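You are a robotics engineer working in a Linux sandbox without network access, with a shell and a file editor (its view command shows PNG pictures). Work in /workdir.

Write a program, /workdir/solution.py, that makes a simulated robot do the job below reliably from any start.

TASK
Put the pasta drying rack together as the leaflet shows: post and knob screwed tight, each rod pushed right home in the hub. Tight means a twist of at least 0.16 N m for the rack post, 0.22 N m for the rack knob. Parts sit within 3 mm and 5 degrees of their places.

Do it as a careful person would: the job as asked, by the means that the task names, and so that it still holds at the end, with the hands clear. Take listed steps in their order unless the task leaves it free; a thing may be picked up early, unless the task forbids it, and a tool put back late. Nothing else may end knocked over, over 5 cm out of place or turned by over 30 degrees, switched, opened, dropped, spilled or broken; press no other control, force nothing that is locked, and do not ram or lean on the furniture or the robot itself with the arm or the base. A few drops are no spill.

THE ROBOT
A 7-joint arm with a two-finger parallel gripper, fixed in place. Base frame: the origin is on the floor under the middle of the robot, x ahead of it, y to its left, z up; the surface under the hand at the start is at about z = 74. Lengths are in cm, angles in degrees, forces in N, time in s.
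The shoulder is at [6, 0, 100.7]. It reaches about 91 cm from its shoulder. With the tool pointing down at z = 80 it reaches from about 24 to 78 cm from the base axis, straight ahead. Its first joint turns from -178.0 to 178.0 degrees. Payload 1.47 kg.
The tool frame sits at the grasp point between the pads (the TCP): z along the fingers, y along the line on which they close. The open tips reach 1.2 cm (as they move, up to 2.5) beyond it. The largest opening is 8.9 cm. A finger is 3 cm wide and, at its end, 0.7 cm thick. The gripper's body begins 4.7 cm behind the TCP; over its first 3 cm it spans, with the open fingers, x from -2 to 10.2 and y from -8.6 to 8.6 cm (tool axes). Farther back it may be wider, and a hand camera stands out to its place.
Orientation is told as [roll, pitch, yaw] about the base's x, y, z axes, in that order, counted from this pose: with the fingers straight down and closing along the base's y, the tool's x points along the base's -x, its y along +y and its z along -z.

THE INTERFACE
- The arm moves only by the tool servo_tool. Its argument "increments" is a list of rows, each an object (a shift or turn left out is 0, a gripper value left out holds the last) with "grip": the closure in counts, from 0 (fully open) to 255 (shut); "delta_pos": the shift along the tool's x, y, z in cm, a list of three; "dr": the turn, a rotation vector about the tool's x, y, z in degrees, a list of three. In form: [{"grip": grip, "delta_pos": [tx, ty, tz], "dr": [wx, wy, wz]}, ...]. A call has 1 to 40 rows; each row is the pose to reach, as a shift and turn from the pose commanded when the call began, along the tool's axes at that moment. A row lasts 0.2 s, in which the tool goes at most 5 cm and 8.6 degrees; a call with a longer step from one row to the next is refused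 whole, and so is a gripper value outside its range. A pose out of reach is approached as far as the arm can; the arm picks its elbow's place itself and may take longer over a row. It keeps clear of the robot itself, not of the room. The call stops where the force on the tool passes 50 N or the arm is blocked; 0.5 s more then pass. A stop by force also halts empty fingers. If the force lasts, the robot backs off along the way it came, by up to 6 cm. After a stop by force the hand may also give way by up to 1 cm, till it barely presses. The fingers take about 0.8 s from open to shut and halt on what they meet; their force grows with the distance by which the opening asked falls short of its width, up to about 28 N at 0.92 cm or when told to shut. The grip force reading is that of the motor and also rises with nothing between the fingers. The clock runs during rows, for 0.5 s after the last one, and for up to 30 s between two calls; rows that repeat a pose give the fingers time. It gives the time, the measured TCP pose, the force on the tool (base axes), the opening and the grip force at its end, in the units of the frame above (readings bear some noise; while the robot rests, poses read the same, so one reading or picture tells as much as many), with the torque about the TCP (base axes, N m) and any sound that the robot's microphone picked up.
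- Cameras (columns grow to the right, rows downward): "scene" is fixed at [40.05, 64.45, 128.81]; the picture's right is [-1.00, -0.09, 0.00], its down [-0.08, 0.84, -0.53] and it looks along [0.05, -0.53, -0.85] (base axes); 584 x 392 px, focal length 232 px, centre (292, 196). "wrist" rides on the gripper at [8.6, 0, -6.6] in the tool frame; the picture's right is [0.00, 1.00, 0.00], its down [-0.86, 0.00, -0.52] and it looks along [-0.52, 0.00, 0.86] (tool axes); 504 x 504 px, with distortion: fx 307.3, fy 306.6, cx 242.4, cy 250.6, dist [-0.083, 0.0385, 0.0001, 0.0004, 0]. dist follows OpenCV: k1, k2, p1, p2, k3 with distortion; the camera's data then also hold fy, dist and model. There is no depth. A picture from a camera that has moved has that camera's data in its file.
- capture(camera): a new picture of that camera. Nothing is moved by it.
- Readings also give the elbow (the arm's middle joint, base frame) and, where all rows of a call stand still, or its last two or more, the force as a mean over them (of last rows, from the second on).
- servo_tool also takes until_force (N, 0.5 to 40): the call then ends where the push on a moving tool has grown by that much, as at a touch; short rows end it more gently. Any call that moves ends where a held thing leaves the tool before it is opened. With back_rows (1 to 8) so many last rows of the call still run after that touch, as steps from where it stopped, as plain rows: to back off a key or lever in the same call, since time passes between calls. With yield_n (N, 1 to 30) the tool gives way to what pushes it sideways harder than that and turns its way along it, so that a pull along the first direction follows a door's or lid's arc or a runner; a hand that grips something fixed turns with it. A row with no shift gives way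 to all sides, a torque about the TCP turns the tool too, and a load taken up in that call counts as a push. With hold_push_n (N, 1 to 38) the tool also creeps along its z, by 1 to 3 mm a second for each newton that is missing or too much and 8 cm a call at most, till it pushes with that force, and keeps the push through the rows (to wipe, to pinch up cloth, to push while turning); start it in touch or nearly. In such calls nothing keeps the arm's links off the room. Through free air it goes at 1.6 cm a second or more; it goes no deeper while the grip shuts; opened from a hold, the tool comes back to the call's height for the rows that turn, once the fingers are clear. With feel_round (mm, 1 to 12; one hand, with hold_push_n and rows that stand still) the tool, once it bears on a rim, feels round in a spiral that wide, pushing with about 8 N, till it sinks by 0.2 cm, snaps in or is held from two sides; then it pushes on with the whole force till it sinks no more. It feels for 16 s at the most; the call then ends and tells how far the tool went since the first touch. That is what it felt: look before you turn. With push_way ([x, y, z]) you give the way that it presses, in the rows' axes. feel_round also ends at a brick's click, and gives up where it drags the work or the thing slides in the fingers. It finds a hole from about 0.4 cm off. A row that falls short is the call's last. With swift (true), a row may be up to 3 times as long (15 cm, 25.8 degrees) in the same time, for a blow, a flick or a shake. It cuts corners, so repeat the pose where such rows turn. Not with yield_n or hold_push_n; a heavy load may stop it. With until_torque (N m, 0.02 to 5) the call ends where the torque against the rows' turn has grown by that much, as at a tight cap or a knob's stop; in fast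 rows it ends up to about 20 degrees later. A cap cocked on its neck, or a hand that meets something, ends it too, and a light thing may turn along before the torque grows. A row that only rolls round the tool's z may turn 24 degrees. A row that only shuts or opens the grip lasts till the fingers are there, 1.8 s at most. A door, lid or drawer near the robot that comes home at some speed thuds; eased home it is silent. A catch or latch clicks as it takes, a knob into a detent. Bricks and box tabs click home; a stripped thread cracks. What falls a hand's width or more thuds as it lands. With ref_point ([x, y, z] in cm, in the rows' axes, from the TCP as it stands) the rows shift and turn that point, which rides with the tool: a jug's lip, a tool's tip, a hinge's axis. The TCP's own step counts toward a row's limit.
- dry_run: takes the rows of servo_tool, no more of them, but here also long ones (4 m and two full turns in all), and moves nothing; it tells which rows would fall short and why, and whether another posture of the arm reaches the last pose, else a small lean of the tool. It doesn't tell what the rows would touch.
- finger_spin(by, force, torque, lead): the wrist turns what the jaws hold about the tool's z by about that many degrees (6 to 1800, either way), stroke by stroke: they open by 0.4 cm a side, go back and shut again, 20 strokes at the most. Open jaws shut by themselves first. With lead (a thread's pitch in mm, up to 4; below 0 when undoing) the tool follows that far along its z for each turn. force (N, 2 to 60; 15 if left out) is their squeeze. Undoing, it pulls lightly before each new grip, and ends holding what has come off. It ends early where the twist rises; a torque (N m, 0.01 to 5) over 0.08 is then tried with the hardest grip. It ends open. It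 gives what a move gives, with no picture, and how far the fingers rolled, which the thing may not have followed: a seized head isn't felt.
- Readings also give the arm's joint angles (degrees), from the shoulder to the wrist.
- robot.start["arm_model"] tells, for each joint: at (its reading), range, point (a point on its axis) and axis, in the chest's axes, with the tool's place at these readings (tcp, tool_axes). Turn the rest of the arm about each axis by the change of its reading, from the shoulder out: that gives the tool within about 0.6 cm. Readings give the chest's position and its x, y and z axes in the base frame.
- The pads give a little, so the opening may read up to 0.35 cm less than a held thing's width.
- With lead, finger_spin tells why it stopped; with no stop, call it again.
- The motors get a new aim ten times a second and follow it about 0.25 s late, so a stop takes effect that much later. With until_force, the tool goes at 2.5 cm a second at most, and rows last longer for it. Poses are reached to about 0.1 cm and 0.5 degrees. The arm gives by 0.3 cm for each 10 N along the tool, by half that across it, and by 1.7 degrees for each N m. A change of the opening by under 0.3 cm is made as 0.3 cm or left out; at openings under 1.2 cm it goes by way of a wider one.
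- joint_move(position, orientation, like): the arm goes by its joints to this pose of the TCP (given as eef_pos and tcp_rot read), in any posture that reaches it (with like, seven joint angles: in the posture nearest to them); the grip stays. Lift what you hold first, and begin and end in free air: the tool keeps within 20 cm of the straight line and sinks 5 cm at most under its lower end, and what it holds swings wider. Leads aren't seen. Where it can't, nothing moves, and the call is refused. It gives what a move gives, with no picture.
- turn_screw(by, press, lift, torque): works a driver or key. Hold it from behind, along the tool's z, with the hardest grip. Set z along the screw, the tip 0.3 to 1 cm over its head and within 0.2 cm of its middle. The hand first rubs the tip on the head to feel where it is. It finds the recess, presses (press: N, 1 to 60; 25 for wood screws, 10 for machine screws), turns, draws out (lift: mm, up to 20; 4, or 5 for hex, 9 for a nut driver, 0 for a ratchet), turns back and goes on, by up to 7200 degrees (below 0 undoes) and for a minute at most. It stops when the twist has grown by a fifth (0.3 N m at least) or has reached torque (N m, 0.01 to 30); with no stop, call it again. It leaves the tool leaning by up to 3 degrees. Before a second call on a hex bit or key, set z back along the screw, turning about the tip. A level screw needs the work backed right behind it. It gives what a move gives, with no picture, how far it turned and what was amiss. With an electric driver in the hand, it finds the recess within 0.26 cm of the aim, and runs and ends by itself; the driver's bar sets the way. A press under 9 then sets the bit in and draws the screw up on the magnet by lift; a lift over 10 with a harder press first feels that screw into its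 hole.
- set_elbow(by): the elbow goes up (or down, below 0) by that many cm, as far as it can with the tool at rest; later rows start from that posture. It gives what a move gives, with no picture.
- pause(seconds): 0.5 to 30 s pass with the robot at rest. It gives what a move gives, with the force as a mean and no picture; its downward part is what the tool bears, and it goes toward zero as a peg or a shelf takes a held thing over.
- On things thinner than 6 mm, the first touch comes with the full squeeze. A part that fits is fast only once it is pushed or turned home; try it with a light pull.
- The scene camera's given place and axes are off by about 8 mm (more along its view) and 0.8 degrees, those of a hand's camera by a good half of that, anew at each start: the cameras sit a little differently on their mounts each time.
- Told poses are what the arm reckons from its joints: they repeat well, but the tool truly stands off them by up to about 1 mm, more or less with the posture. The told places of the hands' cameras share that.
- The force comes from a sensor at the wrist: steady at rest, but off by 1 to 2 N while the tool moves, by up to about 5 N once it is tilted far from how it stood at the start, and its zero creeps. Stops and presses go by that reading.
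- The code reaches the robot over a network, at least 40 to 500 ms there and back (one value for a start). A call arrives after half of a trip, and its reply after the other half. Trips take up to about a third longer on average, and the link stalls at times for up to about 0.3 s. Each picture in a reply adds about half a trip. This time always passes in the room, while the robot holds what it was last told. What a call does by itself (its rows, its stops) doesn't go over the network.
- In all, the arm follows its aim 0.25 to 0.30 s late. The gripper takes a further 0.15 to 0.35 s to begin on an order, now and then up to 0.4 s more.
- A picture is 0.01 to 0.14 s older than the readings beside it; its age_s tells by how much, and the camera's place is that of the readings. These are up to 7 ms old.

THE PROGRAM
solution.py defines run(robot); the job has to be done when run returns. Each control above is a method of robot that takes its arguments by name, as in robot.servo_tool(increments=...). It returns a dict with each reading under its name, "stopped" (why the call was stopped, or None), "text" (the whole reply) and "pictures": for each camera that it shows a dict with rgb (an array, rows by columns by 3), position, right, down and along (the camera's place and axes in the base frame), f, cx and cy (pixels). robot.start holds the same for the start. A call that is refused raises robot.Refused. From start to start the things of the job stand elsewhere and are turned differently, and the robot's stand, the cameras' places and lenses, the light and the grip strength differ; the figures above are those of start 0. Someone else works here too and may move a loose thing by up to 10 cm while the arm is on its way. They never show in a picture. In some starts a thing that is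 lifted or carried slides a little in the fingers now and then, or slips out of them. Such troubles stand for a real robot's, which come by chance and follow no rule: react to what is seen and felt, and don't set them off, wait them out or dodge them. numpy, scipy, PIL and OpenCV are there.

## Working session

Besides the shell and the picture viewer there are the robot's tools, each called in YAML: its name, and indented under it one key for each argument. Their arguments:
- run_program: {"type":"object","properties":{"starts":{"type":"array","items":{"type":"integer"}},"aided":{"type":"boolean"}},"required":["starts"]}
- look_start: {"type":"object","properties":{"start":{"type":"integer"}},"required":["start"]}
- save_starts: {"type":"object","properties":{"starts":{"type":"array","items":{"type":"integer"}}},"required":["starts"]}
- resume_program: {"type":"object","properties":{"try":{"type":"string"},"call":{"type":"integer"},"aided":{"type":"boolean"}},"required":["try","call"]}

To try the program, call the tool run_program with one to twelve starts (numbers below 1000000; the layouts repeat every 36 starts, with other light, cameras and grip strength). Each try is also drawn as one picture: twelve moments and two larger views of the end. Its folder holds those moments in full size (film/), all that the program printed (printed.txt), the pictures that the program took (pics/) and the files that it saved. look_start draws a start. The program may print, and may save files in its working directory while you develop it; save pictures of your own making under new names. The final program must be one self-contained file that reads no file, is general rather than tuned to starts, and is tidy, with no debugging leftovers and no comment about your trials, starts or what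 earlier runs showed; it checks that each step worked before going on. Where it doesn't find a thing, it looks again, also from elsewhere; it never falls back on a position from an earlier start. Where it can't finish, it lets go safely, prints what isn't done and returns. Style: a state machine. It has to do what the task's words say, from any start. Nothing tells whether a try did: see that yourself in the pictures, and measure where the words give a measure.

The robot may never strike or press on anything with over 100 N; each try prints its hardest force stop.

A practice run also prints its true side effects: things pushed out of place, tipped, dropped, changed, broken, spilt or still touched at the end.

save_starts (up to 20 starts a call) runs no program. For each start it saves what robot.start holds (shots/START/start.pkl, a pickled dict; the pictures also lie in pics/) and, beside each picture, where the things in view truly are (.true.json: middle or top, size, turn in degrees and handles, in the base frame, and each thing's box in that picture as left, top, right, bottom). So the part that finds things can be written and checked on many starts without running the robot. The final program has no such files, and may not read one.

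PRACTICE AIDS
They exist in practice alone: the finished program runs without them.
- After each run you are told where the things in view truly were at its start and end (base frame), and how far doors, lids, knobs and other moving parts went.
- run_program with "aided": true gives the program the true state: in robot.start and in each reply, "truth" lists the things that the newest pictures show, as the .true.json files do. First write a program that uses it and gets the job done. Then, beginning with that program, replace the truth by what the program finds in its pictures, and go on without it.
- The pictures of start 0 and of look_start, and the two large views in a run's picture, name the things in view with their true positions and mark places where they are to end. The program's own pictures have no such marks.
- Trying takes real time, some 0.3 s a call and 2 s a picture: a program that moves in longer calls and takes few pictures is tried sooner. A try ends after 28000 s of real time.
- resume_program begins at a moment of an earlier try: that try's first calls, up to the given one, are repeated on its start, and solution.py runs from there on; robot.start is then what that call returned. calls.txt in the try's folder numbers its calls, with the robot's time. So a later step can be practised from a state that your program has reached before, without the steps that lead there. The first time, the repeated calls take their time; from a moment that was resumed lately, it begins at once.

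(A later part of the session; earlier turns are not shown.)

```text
                                                                                                                                                                                                                                                                                                                                                                                                                                                                                                                                                                                                                                                                                                                                                                                                                                                                                                                                                                                                                                                                                                                                                                                                                                                                                                                                                                                                                                                                                                                                                                                                                                                                                                                                                                                                                                                                                                                                                                                                                                                                                                                                                                                                                                                                                                                                                                                                                           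                                                                                                                          
END setbacks 12 stack 3 rods 4 t=1199 cpu=110

start 1: the program ran to its end; ended at 1381 s after 565 calls; force stops 0; side effects: none; picture: runs/025_start1/film.png
truly, at the start (base frame, cm): marble foot middle [44.7, 4.0, 76.5], turned -46.0 degrees; rack hub middle [48.3, -16.4, 77.1], turned 66.0 degrees; drying rod middle [51.3, 45.4, 76.6], turned 58.0 degrees; drying rod middle [49.2, 42.0, 76.6], turned 58.0 degrees; drying rod middle [47.0, 38.7, 76.6], turned 58.0 degrees; drying rod middle [44.9, 35.3, 76.6], turned 58.0 degrees; drying rod middle [42.8, 31.9, 76.6], turned 58.0 degrees; drying rod middle [40.6, 28.5, 76.6], turned 58.0 degrees; rack post middle [65.4, -8.6, 75.5], turned -46.0 degrees; rack knob middle [35.3, -18.9, 76.7], turned -29.0 degrees; hub board middle [48.0, -20.0, 75.9], turned -90.0 degrees
truly, at the end (base frame, cm): marble foot middle [44.7, 4.0, 76.5], turned -46.0 degrees; rack hub middle [44.7, 4.1, 97.8], turned 109.0 degrees; drying rod middle [41.3, 13.4, 96.6], turned -151.0 degrees; drying rod middle [51.0, 11.6, 96.6], turned 149.0 degrees; drying rod middle [54.4, 2.3, 96.6], turned 89.0 degrees; drying rod middle [34.9, 5.7, 96.6], turned -90.0 degrees; drying rod middle [38.4, -3.6, 96.6], turned 132.0 degrees; drying rod middle [48.1, -5.2, 96.6], turned 29.0 degrees; rack post middle [44.7, 4.0, 89.4], turned -57.0 degrees; rack knob middle [44.7, 4.0, 101.8], turned -37.0 degrees
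                                                                                                                                                                                                                                                                                                                                                                                                                                                                                                                                                                                                                                                                                                                                                                                                                                                                                                                                                                                                                                                                                                                                                                                                                                                                                                                                                                                                                                                                                                                                                                                                                                                                                                                                                                                                                                                                                                                                                                                                                                                                                                                                                                                                                                                                                                                                                                                                                                                                                                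                                                       
END setbacks 9 stack 3 rods 6 t=1381 cpu=93

start 5: the program ran to its end; ended at 1049 s after 485 calls; force stops 0; side effects: none; picture: runs/025_start5/film.png
truly, at the start (base frame, cm): marble foot middle [63.6, 1.6, 76.5], turned 7.0 degrees; rack hub middle [50.4, -16.3, 77.1], turned 42.0 degrees; drying rod middle [50.8, 50.7, 76.6], turned 85.0 degrees; drying rod middle [50.5, 46.7, 76.6], turned 85.0 degrees; drying rod middle [50.1, 42.8, 76.6], turned 85.0 degrees; drying rod middle [49.8, 38.8, 76.6], turned 85.0 degrees; drying rod middle [49.5, 34.8, 76.6], turned 85.0 degrees; drying rod middle [49.1, 30.8, 76.6], turned 85.0 degrees; rack post middle [64.0, -10.4, 75.5], turned 69.0 degrees; rack knob middle [40.4, -26.7, 76.7], turned 56.0 degrees; hub board middle [51.2, -22.0, 75.9], turned -89.0 degrees
truly, at the end (base frame, cm): marble foot middle [63.6, 1.6, 76.5], turned 7.0 degrees; rack hub middle [63.6, 1.6, 97.8], turned 59.0 degrees; drying rod middle [50.8, 50.7, 76.6], turned 85.0 degrees; drying rod middle [50.5, 46.7, 76.6], turned 85.0 degrees; drying rod middle [69.8, 15.0, 74.5], turned 88.0 degrees; drying rod middle [73.6, 2.2, 78.3], turned 92.0 degrees; drying rod middle [58.6, -6.9, 96.6], turned -22.0 degrees; drying rod middle [68.4, -7.1, 96.6], turned 38.0 degrees; rack post middle [63.6, 1.6, 89.4], turned -141.0 degrees; rack knob middle [63.6, 1.6, 101.8], turned 29.0 degrees; pasta rack leaflet middle [89.6, 3.2, 87.3], turned -93.0 degrees
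                                                                                                                                                                                                                                                                                                                                                                                                                                                                                                                                                                                                                                                                                                                                                                                                                                                                                                                                                                                                                                                                                                                                                                                                                                                                                                                                                                                                                                                                                                                                                                                                                                                                                                                                                                                                                                                                                                                                                                                                                                                                                                                                                                                                                                                                                                                                                                                                                                                                                                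                                                     
END setbacks 12 stack 3 rods 2 t=1049 cpu=109

start 7: the program ran to its end; ended at 1795 s after 814 calls; force stops 0; side effects: none; picture: runs/025_start7/film.png
truly, at the start (base frame, cm): marble foot middle [59.5, 16.1, 76.5], turned 85.0 degrees; rack hub middle [55.2, -17.5, 77.1], turned -30.0 degrees; drying rod middle [48.8, 55.3, 76.6], turned 116.0 degrees; drying rod middle [50.6, 51.7, 76.6], turned 116.0 degrees; drying rod middle [52.4, 48.1, 76.6], turned 116.0 degrees; drying rod middle [54.1, 44.5, 76.6], turned 116.0 degrees; drying rod middle [55.9, 41.0, 76.6], turned 116.0 degrees; drying rod middle [57.7, 37.4, 76.6], turned 116.0 degrees; rack post middle [71.4, -14.0, 75.5], turned -7.0 degrees; rack knob middle [43.2, -13.7, 75.8], turned -109.0 degrees; rod board middle [53.2, 46.4, 75.3], turned -64.0 degrees
truly, at the end (base frame, cm): marble foot middle [59.5, 16.1, 76.5], turned 85.0 degrees; rack hub middle [59.5, 16.1, 97.8], turned -2.0 degrees; drying rod middle [64.9, 24.4, 96.6], turned 155.0 degrees; drying rod middle [67.6, 30.5, 76.3], turned -175.0 degrees; drying rod middle [49.6, 16.6, 96.7], turned -91.0 degrees; drying rod middle [69.4, 15.5, 96.7], turned 88.0 degrees; drying rod middle [54.1, 7.8, 96.6], turned -25.0 degrees; drying rod middle [64.0, 7.3, 96.6], turned 35.0 degrees; rack post middle [59.5, 16.1, 89.4], turned 171.0 degrees; rack knob middle [59.5, 16.1, 101.8], turned 141.0 degrees
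                                                                                                                                                                                                                                                                                                                                                                                                                                                                                                                                                                                                                                                                                                                                                                                                                                                                                                                                                                                                                                                                                                                                                                                                                                                                                                                                                                                                                                                                                                                                                                                                                                                                                                                                                                                                                                                                                                                                                                                                                                                                                                                                                                                                                                                                                                                                                                                                                                                                                                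                                                     
END setbacks 12 stack 3 rods 5 t=1795 cpu=131

start 8: the program ran to its end; ended at 642 s after 300 calls; force stops 0; side effects: none; picture: runs/025_start8/film.png
truly, at the start (base frame, cm): marble foot middle [59.2, 15.4, 76.5], turned 37.0 degrees; rack hub middle [57.0, -14.4, 77.1], turned 35.0 degrees; drying rod middle [59.7, 56.1, 76.6], turned 65.0 degrees; drying rod middle [58.0, 52.4, 76.6], turned 65.0 degrees; drying rod middle [56.3, 48.8, 76.6], turned 65.0 degrees; drying rod middle [54.6, 45.2, 76.6], turned 65.0 degrees; drying rod middle [52.9, 41.6, 76.6], turned 65.0 degrees; drying rod middle [51.2, 38.0, 76.6], turned 65.0 degrees; rack post middle [76.3, -13.9, 75.5], turned 0.0 degrees; rack knob middle [41.3, -20.3, 75.6], turned -64.0 degrees
truly, at the end (base frame, cm): marble foot middle [59.2, 15.4, 76.5], turned 37.0 degrees; rack hub middle [59.2, 15.4, 97.8], turned 67.0 degrees; drying rod middle [59.7, 56.1, 76.6], turned 65.0 degrees; drying rod middle [58.0, 52.4, 76.6], turned 65.0 degrees; drying rod middle [56.3, 48.8, 76.6], turned 65.0 degrees; drying rod middle [54.6, 45.2, 76.6], turned 65.0 degrees; drying rod middle [52.9, 41.6, 76.6], turned 65.0 degrees; drying rod middle [51.2, 38.0, 76.6], turned 65.0 degrees; rack post middle [59.2, 15.4, 89.4], turned -38.0 degrees; rack knob middle [41.3, -20.3, 75.6], turned -64.0 degrees; hub board middle [57.6, -16.5, 75.9], turned -93.0 degrees; pasta rack leaflet middle [92.9, 19.3, 87.3], turned -102.0 degrees
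                                                                                                                                                                                                                                                                                                                                                                                                                                                                                                                                                                                                                                                                                                                                                                                                                                                                                                                                                                                                                                                                                                                                                                                                                                                                                                                                                                                                                                                                                                                                                                                                                                                                                                                                                                                                                                                                                                                                                                                                                                                                                                                                                                                                                                                                                                                                                                                                                                                                                                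                                                      
END setbacks 12 stack 1 rods 0 t=642 cpu=136

start 14: the program ran to its end; ended at 1354 s after 566 calls; force stops 0; side effects: none; picture: runs/025_start14/film.png
truly, at the start (base frame, cm): marble foot middle [58.0, 8.6, 76.5], turned -31.0 degrees; rack hub middle [55.2, -23.0, 77.1], turned -90.0 degrees; drying rod middle [49.8, 49.6, 76.6], turned 107.0 degrees; drying rod middle [51.0, 45.8, 76.6], turned 107.0 degrees; drying rod middle [52.2, 42.0, 76.6], turned 107.0 degrees; drying rod middle [53.4, 38.1, 76.6], turned 107.0 degrees; drying rod middle [54.6, 34.3, 76.6], turned 107.0 degrees; drying rod middle [55.8, 30.5, 76.6], turned 107.0 degrees; rack post middle [65.8, -21.5, 76.4], turned -40.0 degrees; rack knob middle [41.1, -11.5, 75.8], turned 132.0 degrees; rod board middle [52.8, 40.1, 75.3], turned -73.0 degrees
truly, at the end (base frame, cm): marble foot middle [58.0, 8.6, 76.5], turned -31.0 degrees; rack hub middle [58.0, 8.7, 97.8], turned -119.0 degrees; drying rod middle [49.9, 49.4, 76.6], turned 107.0 degrees; drying rod middle [38.2, 19.1, 74.5], turned 34.0 degrees; drying rod middle [68.0, 9.0, 96.6], turned 101.0 degrees; drying rod middle [69.3, 6.6, 77.1], turned -91.0 degrees; drying rod middle [53.4, -0.1, 96.6], turned -19.0 degrees; drying rod middle [63.3, 0.2, 96.6], turned 41.0 degrees; rack post middle [58.0, 8.6, 89.4], turned 80.0 degrees; rack knob middle [58.0, 8.6, 101.8], turned 68.0 degrees; rod board middle [52.9, 39.9, 75.3], turned -73.0 degrees; pasta rack leaflet middle [86.8, 14.0, 87.3], turned -75.0 degrees
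                                                                                                                                                                                                                                                                                                                                                                                                                                                                                                                                                                                                                                                                                                                                                                                                                                                                                                                                                                                                                                                                                                                                                                                                                                                                                                                                                                                                                                                                                                                                                                                                                                                                                                                                                                                                                                                                                                                                                                                                                                                                                                                                                                                                                                                                                                                                                                                                                                                                                                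                                                     
END setbacks 12 stack 3 rods 3 t=1354 cpu=151

start 16: the program ran to its end; ended at 627 s after 298 calls; force stops 0; side effects: none; picture: runs/025_start16/film.png
truly, at the start (base frame, cm): marble foot middle [58.0, 4.0, 76.5], turned -63.0 degrees; rack hub middle [42.5, -31.6, 76.9], turned 176.0 degrees; drying rod middle [60.5, 50.6, 76.6], turned 66.0 degrees; drying rod middle [58.9, 47.0, 76.6], turned 66.0 degrees; drying rod middle [57.2, 43.3, 76.6], turned 66.0 degrees; drying rod middle [55.6, 39.6, 76.6], turned 66.0 degrees; drying rod middle [54.0, 36.0, 76.6], turned 66.0 degrees; drying rod middle [52.4, 32.3, 76.6], turned 66.0 degrees; rack post middle [56.0, -17.5, 76.4], turned -58.0 degrees; rack knob middle [34.0, -23.4, 76.7], turned 16.0 degrees
truly, at the end (base frame, cm): marble foot middle [58.0, 4.0, 76.5], turned -63.0 degrees; drying rod middle [60.5, 50.6, 76.6], turned 66.0 degrees; drying rod middle [58.9, 47.0, 76.6], turned 66.0 degrees; drying rod middle [57.2, 43.3, 76.6], turned 66.0 degrees; drying rod middle [55.6, 39.6, 76.6], turned 66.0 degrees; drying rod middle [54.0, 36.0, 76.6], turned 66.0 degrees; drying rod middle [52.4, 32.3, 76.6], turned 66.0 degrees; rack post middle [58.0, 4.0, 89.4], turned -95.0 degrees; rack knob middle [34.0, -23.4, 76.7], turned 16.0 degrees; pasta rack leaflet middle [81.6, 0.6, 87.3], turned -89.0 degrees; hub board middle [46.9, -23.0, 75.9], turned -83.0 degrees
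                                                                                                                                                                                                                                                                                                                                                                                                                                                                                                                                                                                                                                                                                                                                                                                                                                                                                                                                                                                                                                                                                                                                                                                                                                                                                                                                                                                                                                                                                                                                                                                                                                                                                                                                                                                                                                                                                                                                                                                                                                                                                                                                                                                                                                                                                                                                                                                                                                                                                                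                                                      
END setbacks 12 stack 1 rods 0 t=627 cpu=125

start 20: the program ran to its end; ended at 863 s after 373 calls; force stops 0; side effects: none; picture: runs/025_start20/film.png
truly, at the start (base frame, cm): marble foot middle [45.8, 11.7, 76.5], turned -160.0 degrees; rack hub middle [47.0, -16.8, 76.9], turned -108.0 degrees; drying rod middle [38.4, 54.0, 76.6], turned 102.0 degrees; drying rod middle [39.2, 50.1, 76.6], turned 102.0 degrees; drying rod middle [40.0, 46.2, 76.6], turned 102.0 degrees; drying rod middle [40.8, 42.3, 76.6], turned 102.0 degrees; drying rod middle [41.6, 38.4, 76.6], turned 102.0 degrees; drying rod middle [42.4, 34.4, 76.6], turned 102.0 degrees; rack post middle [58.0, -16.3, 76.2], turned 46.0 degrees; rack knob middle [39.7, -26.5, 76.7], turned 146.0 degrees; rod board middle [40.4, 44.3, 75.3], turned -78.0 degrees
truly, at the end (base frame, cm): marble foot middle [45.8, 11.7, 76.5], turned -160.0 degrees; rack hub middle [45.8, 11.7, 97.8], turned -10.0 degrees; drying rod middle [42.5, 21.0, 96.6], turned -152.0 degrees; drying rod middle [52.2, 19.3, 96.6], turned 149.0 degrees; drying rod middle [36.0, 13.3, 96.7], turned -94.0 degrees; drying rod middle [55.6, 10.0, 96.6], turned 82.0 degrees; drying rod middle [39.5, 4.1, 96.6], turned -43.0 degrees; drying rod middle [49.2, 2.4, 96.6], turned 29.0 degrees; rack post middle [45.8, 11.7, 89.4], turned 76.0 degrees; rack knob middle [45.8, 11.7, 101.8], turned -160.0 degrees
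                                                                                                                                                                                                                                                                                                                                                                                                                                                                                                                                                                                                                                                                                                                                                                                                                                                                                                                                                                                                                                                                                                                                                                                                                                                                                                                                                                                                                                                                                                                                                                                                                                                                                                                                                                                                                                                                                                                                                                                                                                                                                                                                                                                                                                                                                                                                                                                                                                                                                                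                                                        
END setbacks 2 stack 3 rods 6 t=863 cpu=38

start 21: the program ran to its end; ended at 1274 s after 561 calls; force stops 0; side effects: none; picture: runs/025_start21/film.png
truly, at the start (base frame, cm): marble foot middle [44.8, 9.4, 76.5], turned 61.0 degrees; rack hub middle [45.4, -9.3, 77.1], turned 64.0 degrees; drying rod middle [41.5, 57.9, 76.6], turned 116.0 degrees; drying rod middle [43.2, 54.3, 76.6], turned 116.0 degrees; drying rod middle [45.0, 50.7, 76.6], turned 116.0 degrees; drying rod middle [46.7, 47.1, 76.6], turned 116.0 degrees; drying rod middle [48.4, 43.4, 76.6], turned 116.0 degrees; drying rod middle [50.1, 39.8, 76.6], turned 116.0 degrees; rack post middle [55.6, -9.0, 76.4], turned -71.0 degrees; rack knob middle [37.6, -22.7, 75.8], turned -91.0 degrees; rod board middle [45.8, 48.9, 75.3], turned -64.0 degrees
truly, at the end (base frame, cm): marble foot middle [44.8, 9.4, 76.5], turned 61.0 degrees; drying rod middle [27.6, -1.3, 74.5], turned -99.0 degrees; drying rod middle [54.5, 7.5, 96.6], turned 88.0 degrees; rack post middle [44.8, 9.4, 89.4], turned 69.0 degrees; hub board middle [43.3, -13.3, 75.9], turned -95.0 degrees
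                                                                                                                                                                                                                                                                                                                                                                                                                                                                                                                                                                                                                                                                                                                                                                                                                                                                                                                                                                                                                                                                                                                                                                                                                                                                                                                                                                                                                                                                                                                                                                                                                                                                                                                                                                                                                                                                                                                                                                                                                                                                                                                                                                                                                                                                                                                                                                                                                                                                                                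                                                     
END setbacks 12 stack 3 rods 4 t=1274 cpu=131

start 23: the program ran to its end; ended at 1206 s after 572 calls; force stops 0; side effects: none; picture: runs/025_start23/film.png
truly, at the start (base frame, cm): marble foot middle [52.8, -2.1, 76.5], turned 170.0 degrees; rack hub middle [45.7, -31.1, 77.1], turned 153.0 degrees; drying rod middle [38.6, 39.0, 76.6], turned 74.0 degrees; drying rod middle [37.5, 35.2, 76.6], turned 74.0 degrees; drying rod middle [36.5, 31.3, 76.6], turned 74.0 degrees; drying rod middle [35.4, 27.5, 76.6], turned 74.0 degrees; drying rod middle [34.3, 23.6, 76.6], turned 74.0 degrees; drying rod middle [33.2, 19.8, 76.6], turned 74.0 degrees; rack post middle [57.7, -18.4, 75.5], turned 53.0 degrees; rack knob middle [28.6, -37.8, 75.8], turned -122.0 degrees; hub board middle [38.2, -25.2, 75.9], turned -89.0 degrees; pasta rack leaflet middle [74.5, 4.6, 87.3], turned -89.0 degrees
truly, at the end (base frame, cm): marble foot middle [52.8, -2.1, 76.5], turned 170.0 degrees; rack hub middle [52.9, -2.1, 97.8], turned -157.0 degrees; drying rod middle [38.6, 38.9, 76.6], turned 74.0 degrees; drying rod middle [39.2, -5.8, 76.6], turned -71.0 degrees; drying rod middle [62.0, 1.9, 96.6], turned 122.0 degrees; drying rod middle [51.6, -11.9, 96.6], turned 2.0 degrees; drying rod middle [60.8, -8.0, 96.7], turned 60.0 degrees; drying rod middle [35.8, 21.6, 75.4], turned 74.0 degrees; rack post middle [52.8, -2.1, 89.4], turned -54.0 degrees; rack knob middle [52.8, -2.1, 101.8], turned 26.0 degrees; hub board middle [38.2, -25.2, 75.9], turned -89.0 degrees; pasta rack leaflet middle [74.5, 4.6, 87.3], turned -89.0 degrees; rod board middle [35.9, 29.4, 75.3], turned -106.0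 degrees
                                                                                                                                                                                                                                                                                                                                                                                                                                                                                                                                                                                                                                                                                                                                                                                                                                                                                                                                                                                                                                                                                                                                                                                                                                                                                                                                                                                                                                                                                                                                                                                                                                                                                                                                                                                                                                                                                                                                                                                                                                                                                                                                                                                                                                                                                                                                                                                                                                                                                       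                                                              
END setbacks 12 stack 3 rods 3 t=1206 cpu=139
```

```bash
cd /workdir
python3 tmp/sm.py 025 | cut -c1-130 | awk '{k=$0; sub(/\[[A-Z_0-9]+\]/,"",k); if(k==p){n++} else {if(n)print "      (+"n")"; n=0; print}; p=k} END{if(n)print "      (+"n")"}'
```

```text
025_start1 ['END setbacks 9 stack 3 rods 6 t=1381 cpu=93'] DONE
  [MOUNT86] DROP hub [ 53.35  -0.73 103.83]
  [MOUNT86] the hub has left the fingers
  [LOCATE105] plan aside grip [0.25 0.   1.3 ] lean 90 open 8.9 cost 2.0 0.8 0.2 [ -49   
  [PUT_AS118] the arm was stopped on its way
  [RECOVE120] posture [ -59.   20.   38.  110.   35.   83. -129.] -> [-46.9, 25.7, -3.2, 105.6, 1.8, 48.6, -1.4]
  [RECOVE120] the hub has left the fingers
  [LOCATE137] plan aside grip [0.88 0.   1.41] lean 135 open 8.9 cost 2.9 1.1 1.8 [ -89  
  [PUT_AS151] the arm was stopped on its way
  [RECOVE152] the hub has left the fingers
  [MOUNT208] DROP knob [ 42.31 -13.95  89.89]
  [MOUNT208] the knob has left the fingers
  [LOCATE227] plan aside grip [1.64 0.   0.96] lean 115 open 5.0 cost 1.2 2.7 0.2 [ -65  
  [MOUNT266] posture [-22.   9.  13. 116. -82.  62.  24.] -> [-70.7, 16.8, 24.8, 125.4, -92.9, 17.6, 70.8]
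  [MOUNT266] the knob has left the fingers
  [MOUNT388] DROP rod [42.67 31.85 93.55]
  [MOUNT388] the rod has left the fingers
  [MOUNT445] DROP rod [58.42  1.65 99.95]
  [MOUNT445] the rod has left the fingers
025_start5 ['END setbacks 12 stack 3 rods 2 t=1049 cpu=109'] 
  [MOUNT114] DROP knob [ 45.37 -25.86  84.7 ]
  [MOUNT114] the knob has left the fingers
  [MOUNT150] load moved [ 0.24  0.01 -0.21] 3.4 deg
  [MOUNT150] pushed knob short 0.73 x2
  [MOUNT280] DROP rod [ 77.45   1.38 100.04]
  [MOUNT280] the rod has left the fingers
  [LOCATE300] no way is found to take hold of the rod
      (+8)
  [MOUNT479] DROP rod [75.31 14.94 98.64]
  [MOUNT479] the rod has left the fingers
  Not done: 4 rods aren't in the hub
025_start7 ['END setbacks 12 stack 3 rods 5 t=1795 cpu=131'] 
  [LOCATE99] plan aside grip [1.64 0.   0.96] lean 115 open 5.0 cost 1.2 2.6 0.1 [ -78  
  [MOUNT140] the rack isn't where it was
      (+2)
  [LOCATE273] plan aside grip [1.59 0.   2.5 ] lean 90 open 5.0 cost 0.5 0.5 0.6 [ -5  -5
  [MOUNT313] pushed knob short 0.60 x12
  [MOUNT511] pushed rod short 2.28 x3
  [MOUNT579] DROP rod [54.75 48.12 84.89]
  [MOUNT579] the rod has left the fingers
  [MOUNT610] DROP rod [66.71 29.63 98.25]
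  [MOUNT610] the rod has left the fingers
  [LOCATE652] no loose rod is found
  [MOUNT681] NOWAY no clear way is found for the arm [ 34  55   0  59 -27  72 -12] [ 30  14   0  91   0  74 -87]
  [MOUNT681] no clear way is found for the arm
  [MOUNT713] NOWAY no clear way is found for the arm [ 34  55   1  60 -27  71 -12] [ 30  14   0  91   0  74 -87]
  [MOUNT713] no clear way is found for the arm
  [LOCATE731] no place to look from is reached
  [MOUNT758] NOWAY no clear way is found for the arm [ 31  44   2  80 -28  52 -10] [ 25  24   0  76  10  90 -91]
  [MOUNT758] no clear way is found for the arm
  [MOUNT790] NOWAY no clear way is found for the arm [ 31  45   1  77 -27  55 -10] [ 25  19   0  83  10  83 -93]
  [MOUNT790] no clear way is found for the arm
  [LOCATE808] no place to look from is reached
  Not done: 1 rods aren't in the hub
025_start8 ['END setbacks 12 stack 1 rods 0 t=642 cpu=136'] 
  [PICK25] load moved [ 0.29  0.02 -0.46] 8.2 deg
  [MOUNT88] DROP hub [ 59.23  15.44 106.3 ]
  [MOUNT88] the hub has left the fingers
  [LOCATE108] no loose hub is found
  [LOCATE122] the hub isn't where it was seen
      (+1)
  [LOCATE165] no loose hub is found
  [LOCATE179] the hub isn't where it was seen
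      (+1)
  [LOCATE221] no loose hub is found
  [LOCATE235] the hub isn't where it was seen
  [SURVEY243] posture [40.  2. -0. 91. -0. 62. -0.] -> [14.2, 2.0, 26.4, 91.6, -1.4, 61.6, 0.6]
  [LOCATE255] the hub isn't where it was seen
  [LOCATE276] no loose hub is found
  [LOCATE290] no way is found to take hold of the hub
  Not done: the hub isn't on the rack, the knob isn't on the rack, the knob isn't tight, 6 rods aren't in the hub
025_start14 ['END setbacks 12 stack 3 rods 3 t=1354 cpu=151'] 
  [MOUNT35] DROP post [ 66.2  -21.98  90.25]
  [MOUNT35] the post has left the fingers
  [MOUNT122] DROP hub [61.98 -4.83 98.99]
  [MOUNT122] the hub has left the fingers
  [LOCATE141] plan aside grip [1.27 0.   1.02] lean 135 open 8.9 cost 3.9 0.9 0.7 [ 32  6
  [LOCATE188] plan aside grip [1.64 0.   0.96] lean 115 open 5.0 cost 1.2 2.9 0.4 [ -71  
  [MOUNT346] DROP rod [ 71.69   9.17 104.68]
  [MOUNT346] the rod has left the fingers
  [LOCATE366] no way is found to take hold of the rod
      (+1)
  [MOUNT444] DROP rod [ 50.63  24.62 100.61]
  [MOUNT444] the rod has left the fingers
  [LOCATE463] no way is found to take hold of the rod
      (+5)
  Not done: 3 rods aren't in the hub
025_start16 ['END setbacks 12 stack 1 rods 0 t=627 cpu=125'] 
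  [MOUNT34] DROP post [ 60.97 -29.77  87.23]
  [MOUNT34] the post has left the fingers
  [MOUNT117] DROP hub [ 57.86   3.81 106.45]
  [MOUNT117] the hub has left the fingers
  [LOCATE137] no loose hub is found
      (+2)
  [LOCATE179] the hub isn't where it was seen
  [SURVEY188] posture [ 24.  -2.   0.  95. -12.  65.  29.] -> [-1.4, -1.7, 24.6, 94.9, -10.8, 64.2, 28.4]
  [LOCATE201] no loose hub is found
  [LOCATE215] the hub isn't where it was seen
  [LOCATE234] no way is found to take hold of the hub
  [LOCATE254] no loose hub is found
  [LOCATE268] the hub isn't where it was seen
      (+1)
  Not done: the hub isn't on the rack, the knob isn't on the rack, the knob isn't tight, 6 rods aren't in the hub
025_start20 ['END setbacks 2 stack 3 rods 6 t=863 cpu=38'] DONE
  [MOUNT201] DROP rod [44.18 35.67 85.29]
  [MOUNT201] the rod has left the fingers
  [MOUNT258] DROP rod [46.75 37.84 85.65]
  [MOUNT258] the rod has left the fingers
025_start21 ['END setbacks 12 stack 3 rods 4 t=1274 cpu=131'] 
  [MOUNT86] DROP hub [ 48.91  10.43 110.65]
  [MOUNT86] the hub has left the fingers
  [MOUNT146] pushed knob short 0.45 x3
  [MOUNT300] DROP rod [ 31.22  11.99 102.35]
  [MOUNT300] the rod has left the fingers
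  [LOCATE320] no way is found to take hold of the rod
      (+5)
  [LOCATE461] NOWAY no clear way is found for the arm [ 81  22 -33 130 -18  85 156] [ -59   38   36  107    0   98 -155]
  [LOCATE461] no way is found to take hold of the rod
  [PICK482] load moved [ 1.4  -0.01 -0.74] 3.1 deg
  [MOUNT490] DROP rod [ 40.44  27.58 100.67]
  [MOUNT490] the rod has left the fingers
  [LOCATE509] no way is found to take hold of the rod
      (+1)
  Not done: 2 rods aren't in the hub
025_start23 ['END setbacks 12 stack 3 rods 3 t=1206 cpu=139'] 
  [LOCATE102] plan aside grip [1.64 0.   0.96] lean 115 open 5.0 cost 1.2 2.4 0.1 [ -3  5
  [MOUNT142] pushed knob short 0.61 x7
  [MOUNT261] DROP rod [35.34 19.86 82.77]
  [MOUNT261] the rod has left the fingers
  [LOCATE280] no way is found to take hold of the rod
      (+7)
  [SURVEY413] posture [ 29.   2.   0.  82. -18. 114. 134.] -> [5.3, 2.4, 25.2, 81.8, -18.6, 114.4, 134.4]
  [MOUNT510] DROP rod [ 40.02  -7.64 102.46]
  [MOUNT510] the rod has left the fingers
  [PICK537] NOWAY no clear way is found for the arm [-30 -10  -1 138  19  64  49] [-24  -1  -1 141  21  56 -67]
  [PICK537] no clear way is found for the arm
  [MOUNT568] NOWAY no clear way is found for the arm [-29   0   0 143  35  59 -80] [ 12   8   0  98   2  79 -71]
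  [MOUNT568] no clear way is found for the arm
  Not done: 3 rods aren't in the hub
025_start33 ['END setbacks 12 stack 3 rods 0 t=909 cpu=99'] 
  [PICK82] the hub isn't seen between the fingers
  [MOUNT206] DROP rod [ 49.83   3.83 113.22]
  [MOUNT206] the rod has left the fingers
  [MOUNT237] DROP rod [ 53.31  -5.57 107.7 ]
  [MOUNT237] the rod has left the fingers
  [LOCATE258] no way is found to take hold of the rod
      (+8)
  Not done: 6 rods aren't in the hub
025_start34 ['END setbacks 6 stack 3 rods 6 t=1128 cpu=78'] DONE
  [MOUNT35] DROP post [55.36 10.32 96.33]
  [MOUNT35] NOWAY the arm doesn't get where it should [ -9  35   0  83  41 101  44] [-8 35 -1 85 41 99 43]
  [MOUNT35] the arm doesn't get where it should
  [RECOVE51] posture [ -1.  17.  -3. 120. -55.  29.  92.] -> [-11.5, 21.6, 2.2, 101.8, -16.2, 50.1, 70.2]
  [RECOVE51] the post has left the fingers
  [MOUNT144] DROP hub [ 53.26 -17.63  84.06]
  [MOUNT144] the hub has left the fingers
  [LOCATE187] plan aside grip [1.64 0.   0.96] lean 115 open 5.0 cost 1.2 2.9 0.2 [ -68  
  [MOUNT371] DROP rod [52.21 41.63 84.18]
  [MOUNT371] the rod has left the fingers
  [MOUNT402] DROP rod [45.03 11.2  99.93]
  [MOUNT402] the rod has left the fingers
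  [MOUNT434] NOWAY no clear way is found for the arm [ 17   3   7 141 -36  40  71] [ 15  39   0  55   0  86 -29]
  [MOUNT434] no clear way is found for the arm
025_start35 ['END setbacks 12 stack 3 rods 4 t=1199 cpu=110'] 
  [MOUNT34] DROP post [49.59 10.48 96.35]
  [MOUNT34] NOWAY the arm doesn't get where it should [ 33  31   2  88 -35 106 -35] [ 34  31   0  90 -34 103 -36]
  [MOUNT34] the arm doesn't get where it should
  [RECOVE50] posture [ 13.  61. -36.  54. -11.  78. 125.] -> [26.4, 38.1, -0.1, 75.9, -23.0, 109.8, -33.3]
  [RECOVE50] the arm was stopped on its way
  [RECOVE51] posture [ 13.  61. -36.  54. -11.  78. 125.] -> [-2.9, 22.7, -6.1, 91.2, 17.8, 68.6, 16.8]
  [RECOVE51] the post has left the fingers
  [CALIBR68] NOWAY the arm doesn't get where it should [  8  16  -2 103   2  61  77] [  5  17   0 107   6  58  73]
  [CALIBR68] posture [ 9. 45.  0. 63.  0. 92.  0.] -> [9.3, 28.1, -1.0, 83.6, -1.1, 75.9, 40.9]
  [CALIBR68] the arm was stopped on its way
      (+1)
  [CALIBR110] NOWAY the arm doesn't get where it should [  4  15  -2 108   6  58  74] [  3  15   0 109   6  57  73]
  [CALIBR110] NOWAY the arm doesn't get where it should [ 2 41  0 68  4 89 16] [ 3 41  0 69  5 89 15]
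  [CALIBR110] NOWAY the arm doesn't get where it should [  9  18   0 103  -4  61 -36] [  9  19   0 103  -3  62 -36]
  [LOCATE148] no loose post is found
  [LOCATE171] the post isn't where it was seen
  [MOUNT262] DROP hub [ 56.37 -10.1   88.09]
  [MOUNT262] the hub has left the fingers
  [PICK315] the knob isn't seen between the fingers
  [MOUNT353] DROP knob [ 57.14   1.64 106.14]
  [MOUNT353] the knob has left the fingers
  [MOUNT533] DROP rod [60.   38.57 85.34]
  [MOUNT533] the rod has left the fingers
  [MOUNT589] DROP rod [45.63 15.24 99.99]
  [MOUNT589] the rod has left the fingers
  Not done: 2 rods aren't in the hub
```

```bash
cd /workdir; sed -n '/LOCATE call 99/,/TIGHTEN call/p' runs/025_start7/printed.txt | grep -vE "^      jm|identify (rod|hub)|load moved|#" | cut -c1-170 | awk 'NR<=32'; echo ...; sed -n '/LOCATE call 273/,/TIGHTEN call/p' runs/025_start7/printed.txt | grep -E "plan|knob|#" | cut -c1-150 | head -34
```

```text
LOCATE call 99 t=277 cpu=18
    identify knob v32 s0.99 [ 43.14 -13.78  75.92] tilt 179.9 az 123.9 err [-0.06 -0.08  0.12] tilt 180
    plan aside grip [1.64 0.   0.96] lean 115 open 5.0 cost 1.2 2.6 0.1 [ -78   53   35   94   15   89 -139] [ -5  20   0 114   0  71   0]
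PICK call 107 t=288 cpu=21
    track knob v33 s1.00 [ 43.19 -13.76  75.93] tilt 180.0 az -136.2 err [-0.01 -0.06  0.13] tilt 180
    fit knob v34 s0.93 [ 43.19 -13.73  75.94] tilt 179.9 az -115.6 err [-0.01 -0.03  0.14] tilt 180
    fit knob v35 s0.94 [ 43.08 -13.74  80.96] tilt 179.7 az -149.8 err [-0.02 -0.04  0.16] tilt 180
PUT_ASIDE call 117 t=308 cpu=22
    fit knob v36 s0.86 [46.45 -3.6  80.67] tilt 90.4 az 175.0 err [ 0.15 -0.1  -0.03] tilt 90
LOCATE call 124 t=322 cpu=22
    identify knob v39 s0.88 [46.17 -2.62 75.67] tilt 94.1 az 178.4 err [-0.03 -0.02 -0.03] tilt 95
    plan mount grip [1.47 0.   2.41] lean 65 open 5.0 cost 1.3 4.6 2.1 [  31   -6  -24  149  138  -10 -132] [ -8  28   0  81  58 101  63]
PICK call 131 t=332 cpu=25
      sv [  31   -6  -24  149  138  -10 -132] -> [  29   -6  -22  150  138   -9 -131] [42. -2. 83.] gap 0.1 0.3
    track knob v40 s0.82 [46.23 -2.63 75.66] tilt 94.2 az 178.0 err [ 0.03 -0.03 -0.04] tilt 95
    fit knob v41 s0.99 [46.3  -2.62 75.65] tilt 94.1 az 178.1 err [ 0.1  -0.02 -0.05] tilt 95
    fit knob v42 s1.00 [46.49 -2.8  81.  ] tilt 93.9 az 178.2 err [ 0.29 -0.2   0.4 ] tilt 95
MOUNT call 140 t=357 cpu=25
    REFUSED joint_move [ -0.  19.  -3. 101.  92.  55. -20.] it found no way there; nothing moved
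    fit foot v43 s0.00 [59.51 16.   76.5 ] tilt 0.0 az 8.1 err [ 0.01 -0.1   0.  ] tilt 0
    fit post v43 s0.51 [59.29 16.63 89.37] tilt 0.0 az 101.3 err [-0.21  0.53 -0.03] tilt 0
    fit hub v43 s0.32 [59.45 16.12 97.79] tilt 0.0 az -19.4 err [-0.05  0.02 -0.01] tilt 0 yaw 0
MOUNT: the rack isn't where it was
RECOVER call 144 t=368 cpu=25
      sv [  27    1  -18  147  123   -6 -113] -> [  19    2  -11  145  128   -6 -120] [46. -3. 82.] gap 0.2 0.4
SURVEY call 150 t=389 cpu=25
    fit foot v49 s0.93 [59.48 16.07 76.5 ] tilt 0.0 az 4.3 err [-0.02 -0.03 -0.  ] tilt 0
CALIBRATE call 164 t=411 cpu=29
    fit foot v49 s0.94 [59.5  16.02 76.5 ] tilt 0.0 az 11.0 err [ 0.   -0.08  0.  ] tilt 0
    fit foot v49 s0.94 [59.5  16.02 76.5 ] tilt 0.0 az 12.0 err [ 0.   -0.08  0.  ] tilt 0
    fit foot v49 s0.93 [59.48 16.07 76.5 ] tilt 0.0 az 4.4 err [-0.02 -0.03 -0.  ] tilt 0
    track hub v49 s0.90 [59.45 16.05 97.74] tilt 0.0 az -55.7 err [-0.05 -0.05 -0.06] tilt 0 yaw 0
...
    identify knob v90 s0.87 [46.25 -3.8  75.69] tilt 93.6 az 172.4 err [ 0.05 -0.1  -0.01] tilt 95
    plan aside grip [1.59 0.   2.5 ] lean 90 open 5.0 cost 0.5 0.5 0.6 [ -5  -5   0 146   0  35   2] [ -2  13   0 127  -8  41   8]
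    track knob v91 s1.00 [46.29 -3.84 75.69] tilt 93.5 az 172.6 err [ 0.09 -0.14 -0.01] tilt 95
    fit knob v92 s0.99 [46.32 -3.87 75.67] tilt 93.6 az 172.6 err [ 0.12 -0.17 -0.03] tilt 95
    fit knob v93 s0.98 [46.36 -3.77 80.66] tilt 93.5 az 172.6 err [ 0.06 -0.07 -0.04] tilt 95
    fit knob v94 s0.98 [53.64 -3.57 80.59] tilt 90.0 az 175.5 err [ 0.14 -0.07 -0.01] tilt 92
    #293 [52.88, -3.45, 77.32] F [-0.7, 0.0, 1.3] gap 3.36 ["stopped in row 10: touch 
    identify knob v97 s0.97 [53.51 -3.19 75.69] tilt 94.9 az 176.8 err [ 0.01 -0.09 -0.01] tilt 95
    plan mount grip [2.16 0.   3.15] lean 55 open 5.0 cost 2.6 3.0 0.4 [  -7   -3    0  151  121   17 -116] [ 39  29   0  74 -50 102 -65]
    track knob v98 s0.80 [53.59 -3.18 75.7 ] tilt 94.7 az 177.9 err [ 0.09 -0.08  0.  ] tilt 95
    fit knob v99 s0.82 [53.59 -3.18 75.7 ] tilt 94.7 az 178.0 err [ 0.09 -0.08 -0.  ] tilt 95
    fit knob v100 s0.83 [53.65 -3.17 80.7 ] tilt 94.5 az 178.0 err [ 0.15 -0.07 -0.  ] tilt 95
    track knob v100 s0.90 [53.65 -3.13 80.56] tilt 95.2 az 177.8 err [ 0.15 -0.03 -0.14] tilt 95
    fit knob v101 s0.91 [ 59.59  15.83 105.93] tilt 0.4 az -59.9 err [ 0.09 -0.37  0.03] tilt 1
    fit knob v102 s0.88 [ 59.5   16.05 103.52] tilt 0.5 az 99.6 err [ 0.   -0.35 -0.08] tilt 0
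    #322 [58.86, 18.23, 104.42] F [-0.9, -1.0, 1.2] gap 3.36 ["stopped in row 9: touch 
    #323 [58.86, 18.23, 104.41] F [-0.4, -0.9, 1.1] gap 3.36 ["stopped in row 5: touch 
    pushed knob short 0.60
    fit knob v103 s0.86 [ 59.64  16.05 103.6 ] tilt 0.4 az 154.8 err [ 0.04 -0.35 -0.  ] tilt 1
    #328 [59.04, 18.26, 104.41] F [-0.4, -1.1, 1.5] gap 3.36 ["stopped in row 9: touch 
    #329 [59.04, 18.26, 104.41] F [-0.4, -1.0, 1.9] gap 3.36 ["stopped in row 4: touch 
    pushed knob short 0.60
    fit knob v104 s0.92 [ 59.55  16.05 103.53] tilt 0.2 az 86.3 err [ 0.05 -0.35 -0.07] tilt 1
    #334 [58.91, 18.43, 104.43] F [-0.1, -1.2, 1.2] gap 3.36 ["stopped in row 9: touch 
    #335 [58.91, 18.43, 104.43] F [-0.3, -1.2, 1.5] gap 3.36 ["stopped in row 4: touch 
    pushed knob short 0.61
    fit knob v105 s0.91 [ 59.42  15.98 103.53] tilt 0.3 az 98.9 err [ 0.02 -0.42 -0.07] tilt 1
    #340 [58.74, 18.31, 104.44] F [-0.4, -1.1, 1.6] gap 3.36 ["stopped in row 9: touch 
    #341 [58.74, 18.31, 104.44] F [-0.1, -1.2, 1.7] gap 3.36 ["stopped in row 5: touch 
    pushed knob short 0.61
    fit knob v106 s0.89 [ 59.47  15.85 103.5 ] tilt 0.4 az 35.3 err [ 0.07 -0.35  0.  ] tilt 1
    #346 [58.89, 18.22, 104.45] F [-0.4, -0.7, 1.4] gap 3.36 ["stopped in row 9: touch 
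    #347 [58.89, 18.22, 104.45] F [-0.3, -1.0, 1.5] gap 3.36 ["stopped in row 5: touch 
    pushed knob short 0.62
```

```bash
cd /workdir; sed -n '/LOCATE call 102/,/TIGHTEN call/p' runs/025_start23/printed.txt | grep -E "plan|knob" | cut -c1-150 | head -34; grep -B3 "isn't seen between" runs/025_start3[35]/printed.txt | cut -c1-150
```

```text
    identify knob v32 s0.93 [ 28.49 -37.81  75.95] tilt 179.8 az 144.1 err [-0.11 -0.01  0.15] tilt 180
    plan aside grip [1.64 0.   0.96] lean 115 open 5.0 cost 1.2 2.4 0.1 [ -3  57 -35  88 -17  88 136] [-63  42   0  79   0  84   0]
    track knob v33 s0.98 [ 28.6  -37.82  75.96] tilt 179.9 az 97.6 err [-0.   -0.02  0.16] tilt 180
    fit knob v34 s0.90 [ 28.56 -37.83  75.96] tilt 179.9 az 120.5 err [-0.04 -0.03  0.16] tilt 180
    fit knob v35 s0.94 [ 28.59 -37.78  81.03] tilt 179.8 az 129.7 err [-0.01  0.02  0.23] tilt 180
    fit knob v36 s0.90 [ 29.58 -46.81  80.67] tilt 90.3 az 116.9 err [-0.02 -0.21  0.17] tilt 90
    identify knob v39 s0.90 [ 29.56 -46.59  75.74] tilt 94.2 az 116.4 err [-0.14 -0.09  0.04] tilt 95
    plan mount grip [1.95 0.   3.01] lean 55 open 5.0 cost 1.5 1.4 0.3 [-100    7   35  141 -124   12  115] [-29  12   0  97  47 101  58]
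    track knob v40 s0.96 [ 29.49 -46.48  75.75] tilt 94.1 az 116.6 err [-0.21  0.02  0.05] tilt 95
    fit knob v41 s0.77 [ 29.5  -46.53  75.73] tilt 94.1 az 116.4 err [-0.2  -0.03  0.03] tilt 95
    fit knob v42 s0.77 [ 29.51 -46.52  80.68] tilt 94.1 az 116.9 err [-0.19  0.08 -0.02] tilt 95
    track knob v42 s0.92 [ 29.47 -46.55  80.38] tilt 96.0 az 117.3 err [-0.23  0.05 -0.32] tilt 95
    fit knob v43 s0.79 [ 52.75  -1.78 105.79] tilt 2.0 az 91.5 err [-0.05  0.12 -0.01] tilt 1
    track knob v43 s0.84 [ 52.75  -1.7  105.81] tilt 0.4 az -98.4 err [-0.05  0.2   0.01] tilt 1
    fit knob v44 s0.87 [ 52.74  -2.26 103.62] tilt 0.5 az -97.7 err [-0.06  0.14  0.02] tilt 1
    pushed knob short 0.61
    fit knob v45 s0.87 [ 52.85  -2.13 103.53] tilt 0.2 az 178.7 err [-0.05  0.17  0.03] tilt 0
    pushed knob short 0.62
    fit knob v46 s0.84 [ 52.75  -2.06 103.52] tilt 0.5 az -60.0 err [-0.05  0.24  0.02] tilt 1
    track knob v46 s0.84 [ 52.75  -2.   103.53] tilt 0.3 az -43.8 err [-0.05  0.3   0.03] tilt 1
    pushed knob short 0.52
    fit knob v47 s0.85 [ 52.63  -2.22 103.51] tilt 0.3 az -118.5 err [-0.07  0.18  0.01] tilt 0
    pushed knob short 0.63
    fit knob v48 s0.84 [ 52.8   -2.28 103.59] tilt 0.5 az -112.3 err [-0.    0.22 -0.01] tilt 0
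    track knob v48 s0.87 [ 52.8   -2.17 103.62] tilt 1.4 az -96.3 err [-0.    0.33  0.02] tilt 0
    pushed knob short 0.63
    fit knob v49 s0.85 [ 52.74  -2.18 103.58] tilt 0.1 az -79.3 err [-0.06  0.22 -0.02] tilt 0
    pushed knob short 0.63
    fit knob v50 s0.69 [ 53.07  -2.06 103.51] tilt 0.5 az 151.6 err [-0.03  0.24  0.01] tilt 0
    track knob v50 s0.69 [ 53.07  -2.07 103.51] tilt 0.4 az 172.9 err [-0.03  0.23  0.01] tilt 0
    pushed knob short 0.61
    fit knob v51 s0.87 [ 52.82  -2.06 103.54] tilt 0.2 az -93.6 err [-0.08  0.24  0.04] tilt 0
    pushed knob short 0.16
    track knob v52 s0.53 [ 52.76  -2.18 102.36] tilt 0.0 az 109.4 err [-0.04 -0.08 -0.24] tilt 0
runs/025_start33/printed.txt-      jm [-33  18   0 110   0  52  -3] [ 51. -29.  87.]
runs/025_start33/printed.txt-    track hub v24 s0.81 [ 50.82 -28.99  77.07] tilt 0.1 az 63.0 err [ 0.02  0.01 -0.03] tilt 0 yaw -177
runs/025_start33/printed.txt-    fit hub v25 s0.23 [ 50.84 -29.01  77.06] tilt 0.1 az 64.2 err [-3.46  1.79 -0.04] tilt 0 yaw -179
runs/025_start33/printed.txt:PICK: the hub isn't seen between the fingers
--
runs/025_start35/printed.txt-    track knob v90 s0.93 [ 40.97 -15.42  76.56] tilt 0.1 az 154.6 err [-0.03 -0.02 -0.14] tilt 0
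runs/025_start35/printed.txt-    #319 [40.97, -15.44, 78.55] F [-0.2, 0.0, -0.1] gap 4.99 ['stops so far: 3, the hardest at 53 N'] 
runs/025_start35/printed.txt-    fit knob v91 s0.05 [ 40.91 -15.42  76.58] tilt 0.1 az 154.4 err [-3.29  4.18 -0.12] tilt 0
runs/025_start35/printed.txt:PICK: the knob isn't seen between the fingers
```

```bash
cd /workdir; for s in 5 14 21 23 33; do echo == $s; grep -B1 "no way is found to take" runs/025_start$s/printed.txt | grep identify | cut -c1-130 | sed -n '1p;$p'; done; echo; grep -n "has left the\|leaves\|left the tool" runs/025_start1/printed.txt | cut -c1-260 | head -5; grep -h "stopped" runs/025_start1/calls.txt | head -2; sed -n '/PUT_ASIDE call 118/,/SURVEY/p' runs/025_start1/printed.txt | cut -c1-250; ls runs/025_start*/noway*
```

```text
== 5
    identify rod v87 s0.83 [74.04  2.11 78.34] tilt 88.6 az 5.9 err [ 0.44 -0.09  0.04] tilt 89 yaw 92
    identify rod v151 s0.95 [73.72  2.02 78.2 ] tilt 88.8 az 5.7 err [ 0.12 -0.18 -0.1 ] tilt 89 yaw 92
== 14
    identify rod v108 s0.98 [69.3   6.47 77.05] tilt 71.1 az 173.3 err [-0.   -0.13 -0.05] tilt 109 yaw -91
    identify rod v183 s0.94 [69.3   6.46 76.97] tilt 71.2 az 173.3 err [-0.   -0.14 -0.13] tilt 109 yaw -91
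== 21
    identify rod v95 s0.98 [27.59 -1.26 74.48] tilt 90.1 az 171.0 err [-0.01  0.04 -0.02] tilt 90 yaw -99
    identify rod v177 s0.99 [27.58 -1.21 74.44] tilt 90.1 az 171.0 err [-0.02  0.09 -0.06] tilt 90 yaw -99
== 23
    identify rod v73 s0.71 [35.81 21.82 75.16] tilt 91.4 az 163.4 err [ 0.01  0.12 -0.24] tilt 90 yaw 74
    identify rod v129 s0.88 [35.79 21.58 75.39] tilt 89.7 az 164.2 err [-0.01 -0.12 -0.01] tilt 90 yaw 74
== 33
    identify rod v78 s0.91 [53.26 -3.61 76.96] tilt 72.6 az 96.7 err [ 0.06 -0.01 -0.04] tilt 108 yaw 65
    identify rod v142 s0.90 [53.27 -3.63 76.95] tilt 72.7 az 96.7 err [ 0.07 -0.03 -0.05] tilt 108 yaw 65

86:MOUNT: the hub has left the fingers
120:    #120 [42.13, -42.75, 83.45] F [-0.4, 0.2, -0.7] gap 5.93 ['stopped: the held thing left the tool 
124:    #121 [42.13, -42.75, 83.45] F [-0.3, 0.2, -0.8] gap 0.0 ['stopped: the held thing left the tool 
126:RECOVER: the hub has left the fingers
161:    #152 [37.66, -38.62, 86.92] F [-0.1, 0.7, -0.6] gap 7.33 ['stopped: the held thing left the tool 
PUT_ASIDE call 118 t=328 cpu=27
      jm [ -59   20   38  110   35   83 -129] [51. -3. 95.]
      jm [-47  26  -3 106   2  49  -1] [ 42. -43.  83.]
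    #120 [42.13, -42.75, 83.45] F [-0.4, 0.2, -0.7] gap 5.93 ['stopped: the held thing left the tool 
PUT_ASIDE: the arm was stopped on its way
RECOVER call 120 t=335 cpu=27
      jm [-47  26  -3 106   2  49  -1] [ 42. -43.  83.]
    #121 [42.13, -42.75, 83.45] F [-0.3, 0.2, -0.8] gap 0.0 ['stopped: the held thing left the tool 
    posture [ -59.   20.   38.  110.   35.   83. -129.] -> [-46.9, 25.7, -3.2, 105.6, 1.8, 48.6, -1.4]
RECOVER: the hub has left the fingers
RECOVER call 121 t=336 cpu=27
SURVEY call 123 t=340 cpu=27
runs/025_start21/noway464.pkl
runs/025_start23/noway538.pkl
runs/025_start23/noway568.pkl
runs/025_start34/noway434.pkl
runs/025_start34/noway51.pkl
runs/025_start35/noway122.pkl
runs/025_start35/noway134.pkl
runs/025_start35/noway146.pkl
runs/025_start35/noway50.pkl
runs/025_start35/noway80.pkl
runs/025_start7/noway681.pkl
runs/025_start7/noway713.pkl
runs/025_start7/noway758.pkl
runs/025_start7/noway790.pkl
```

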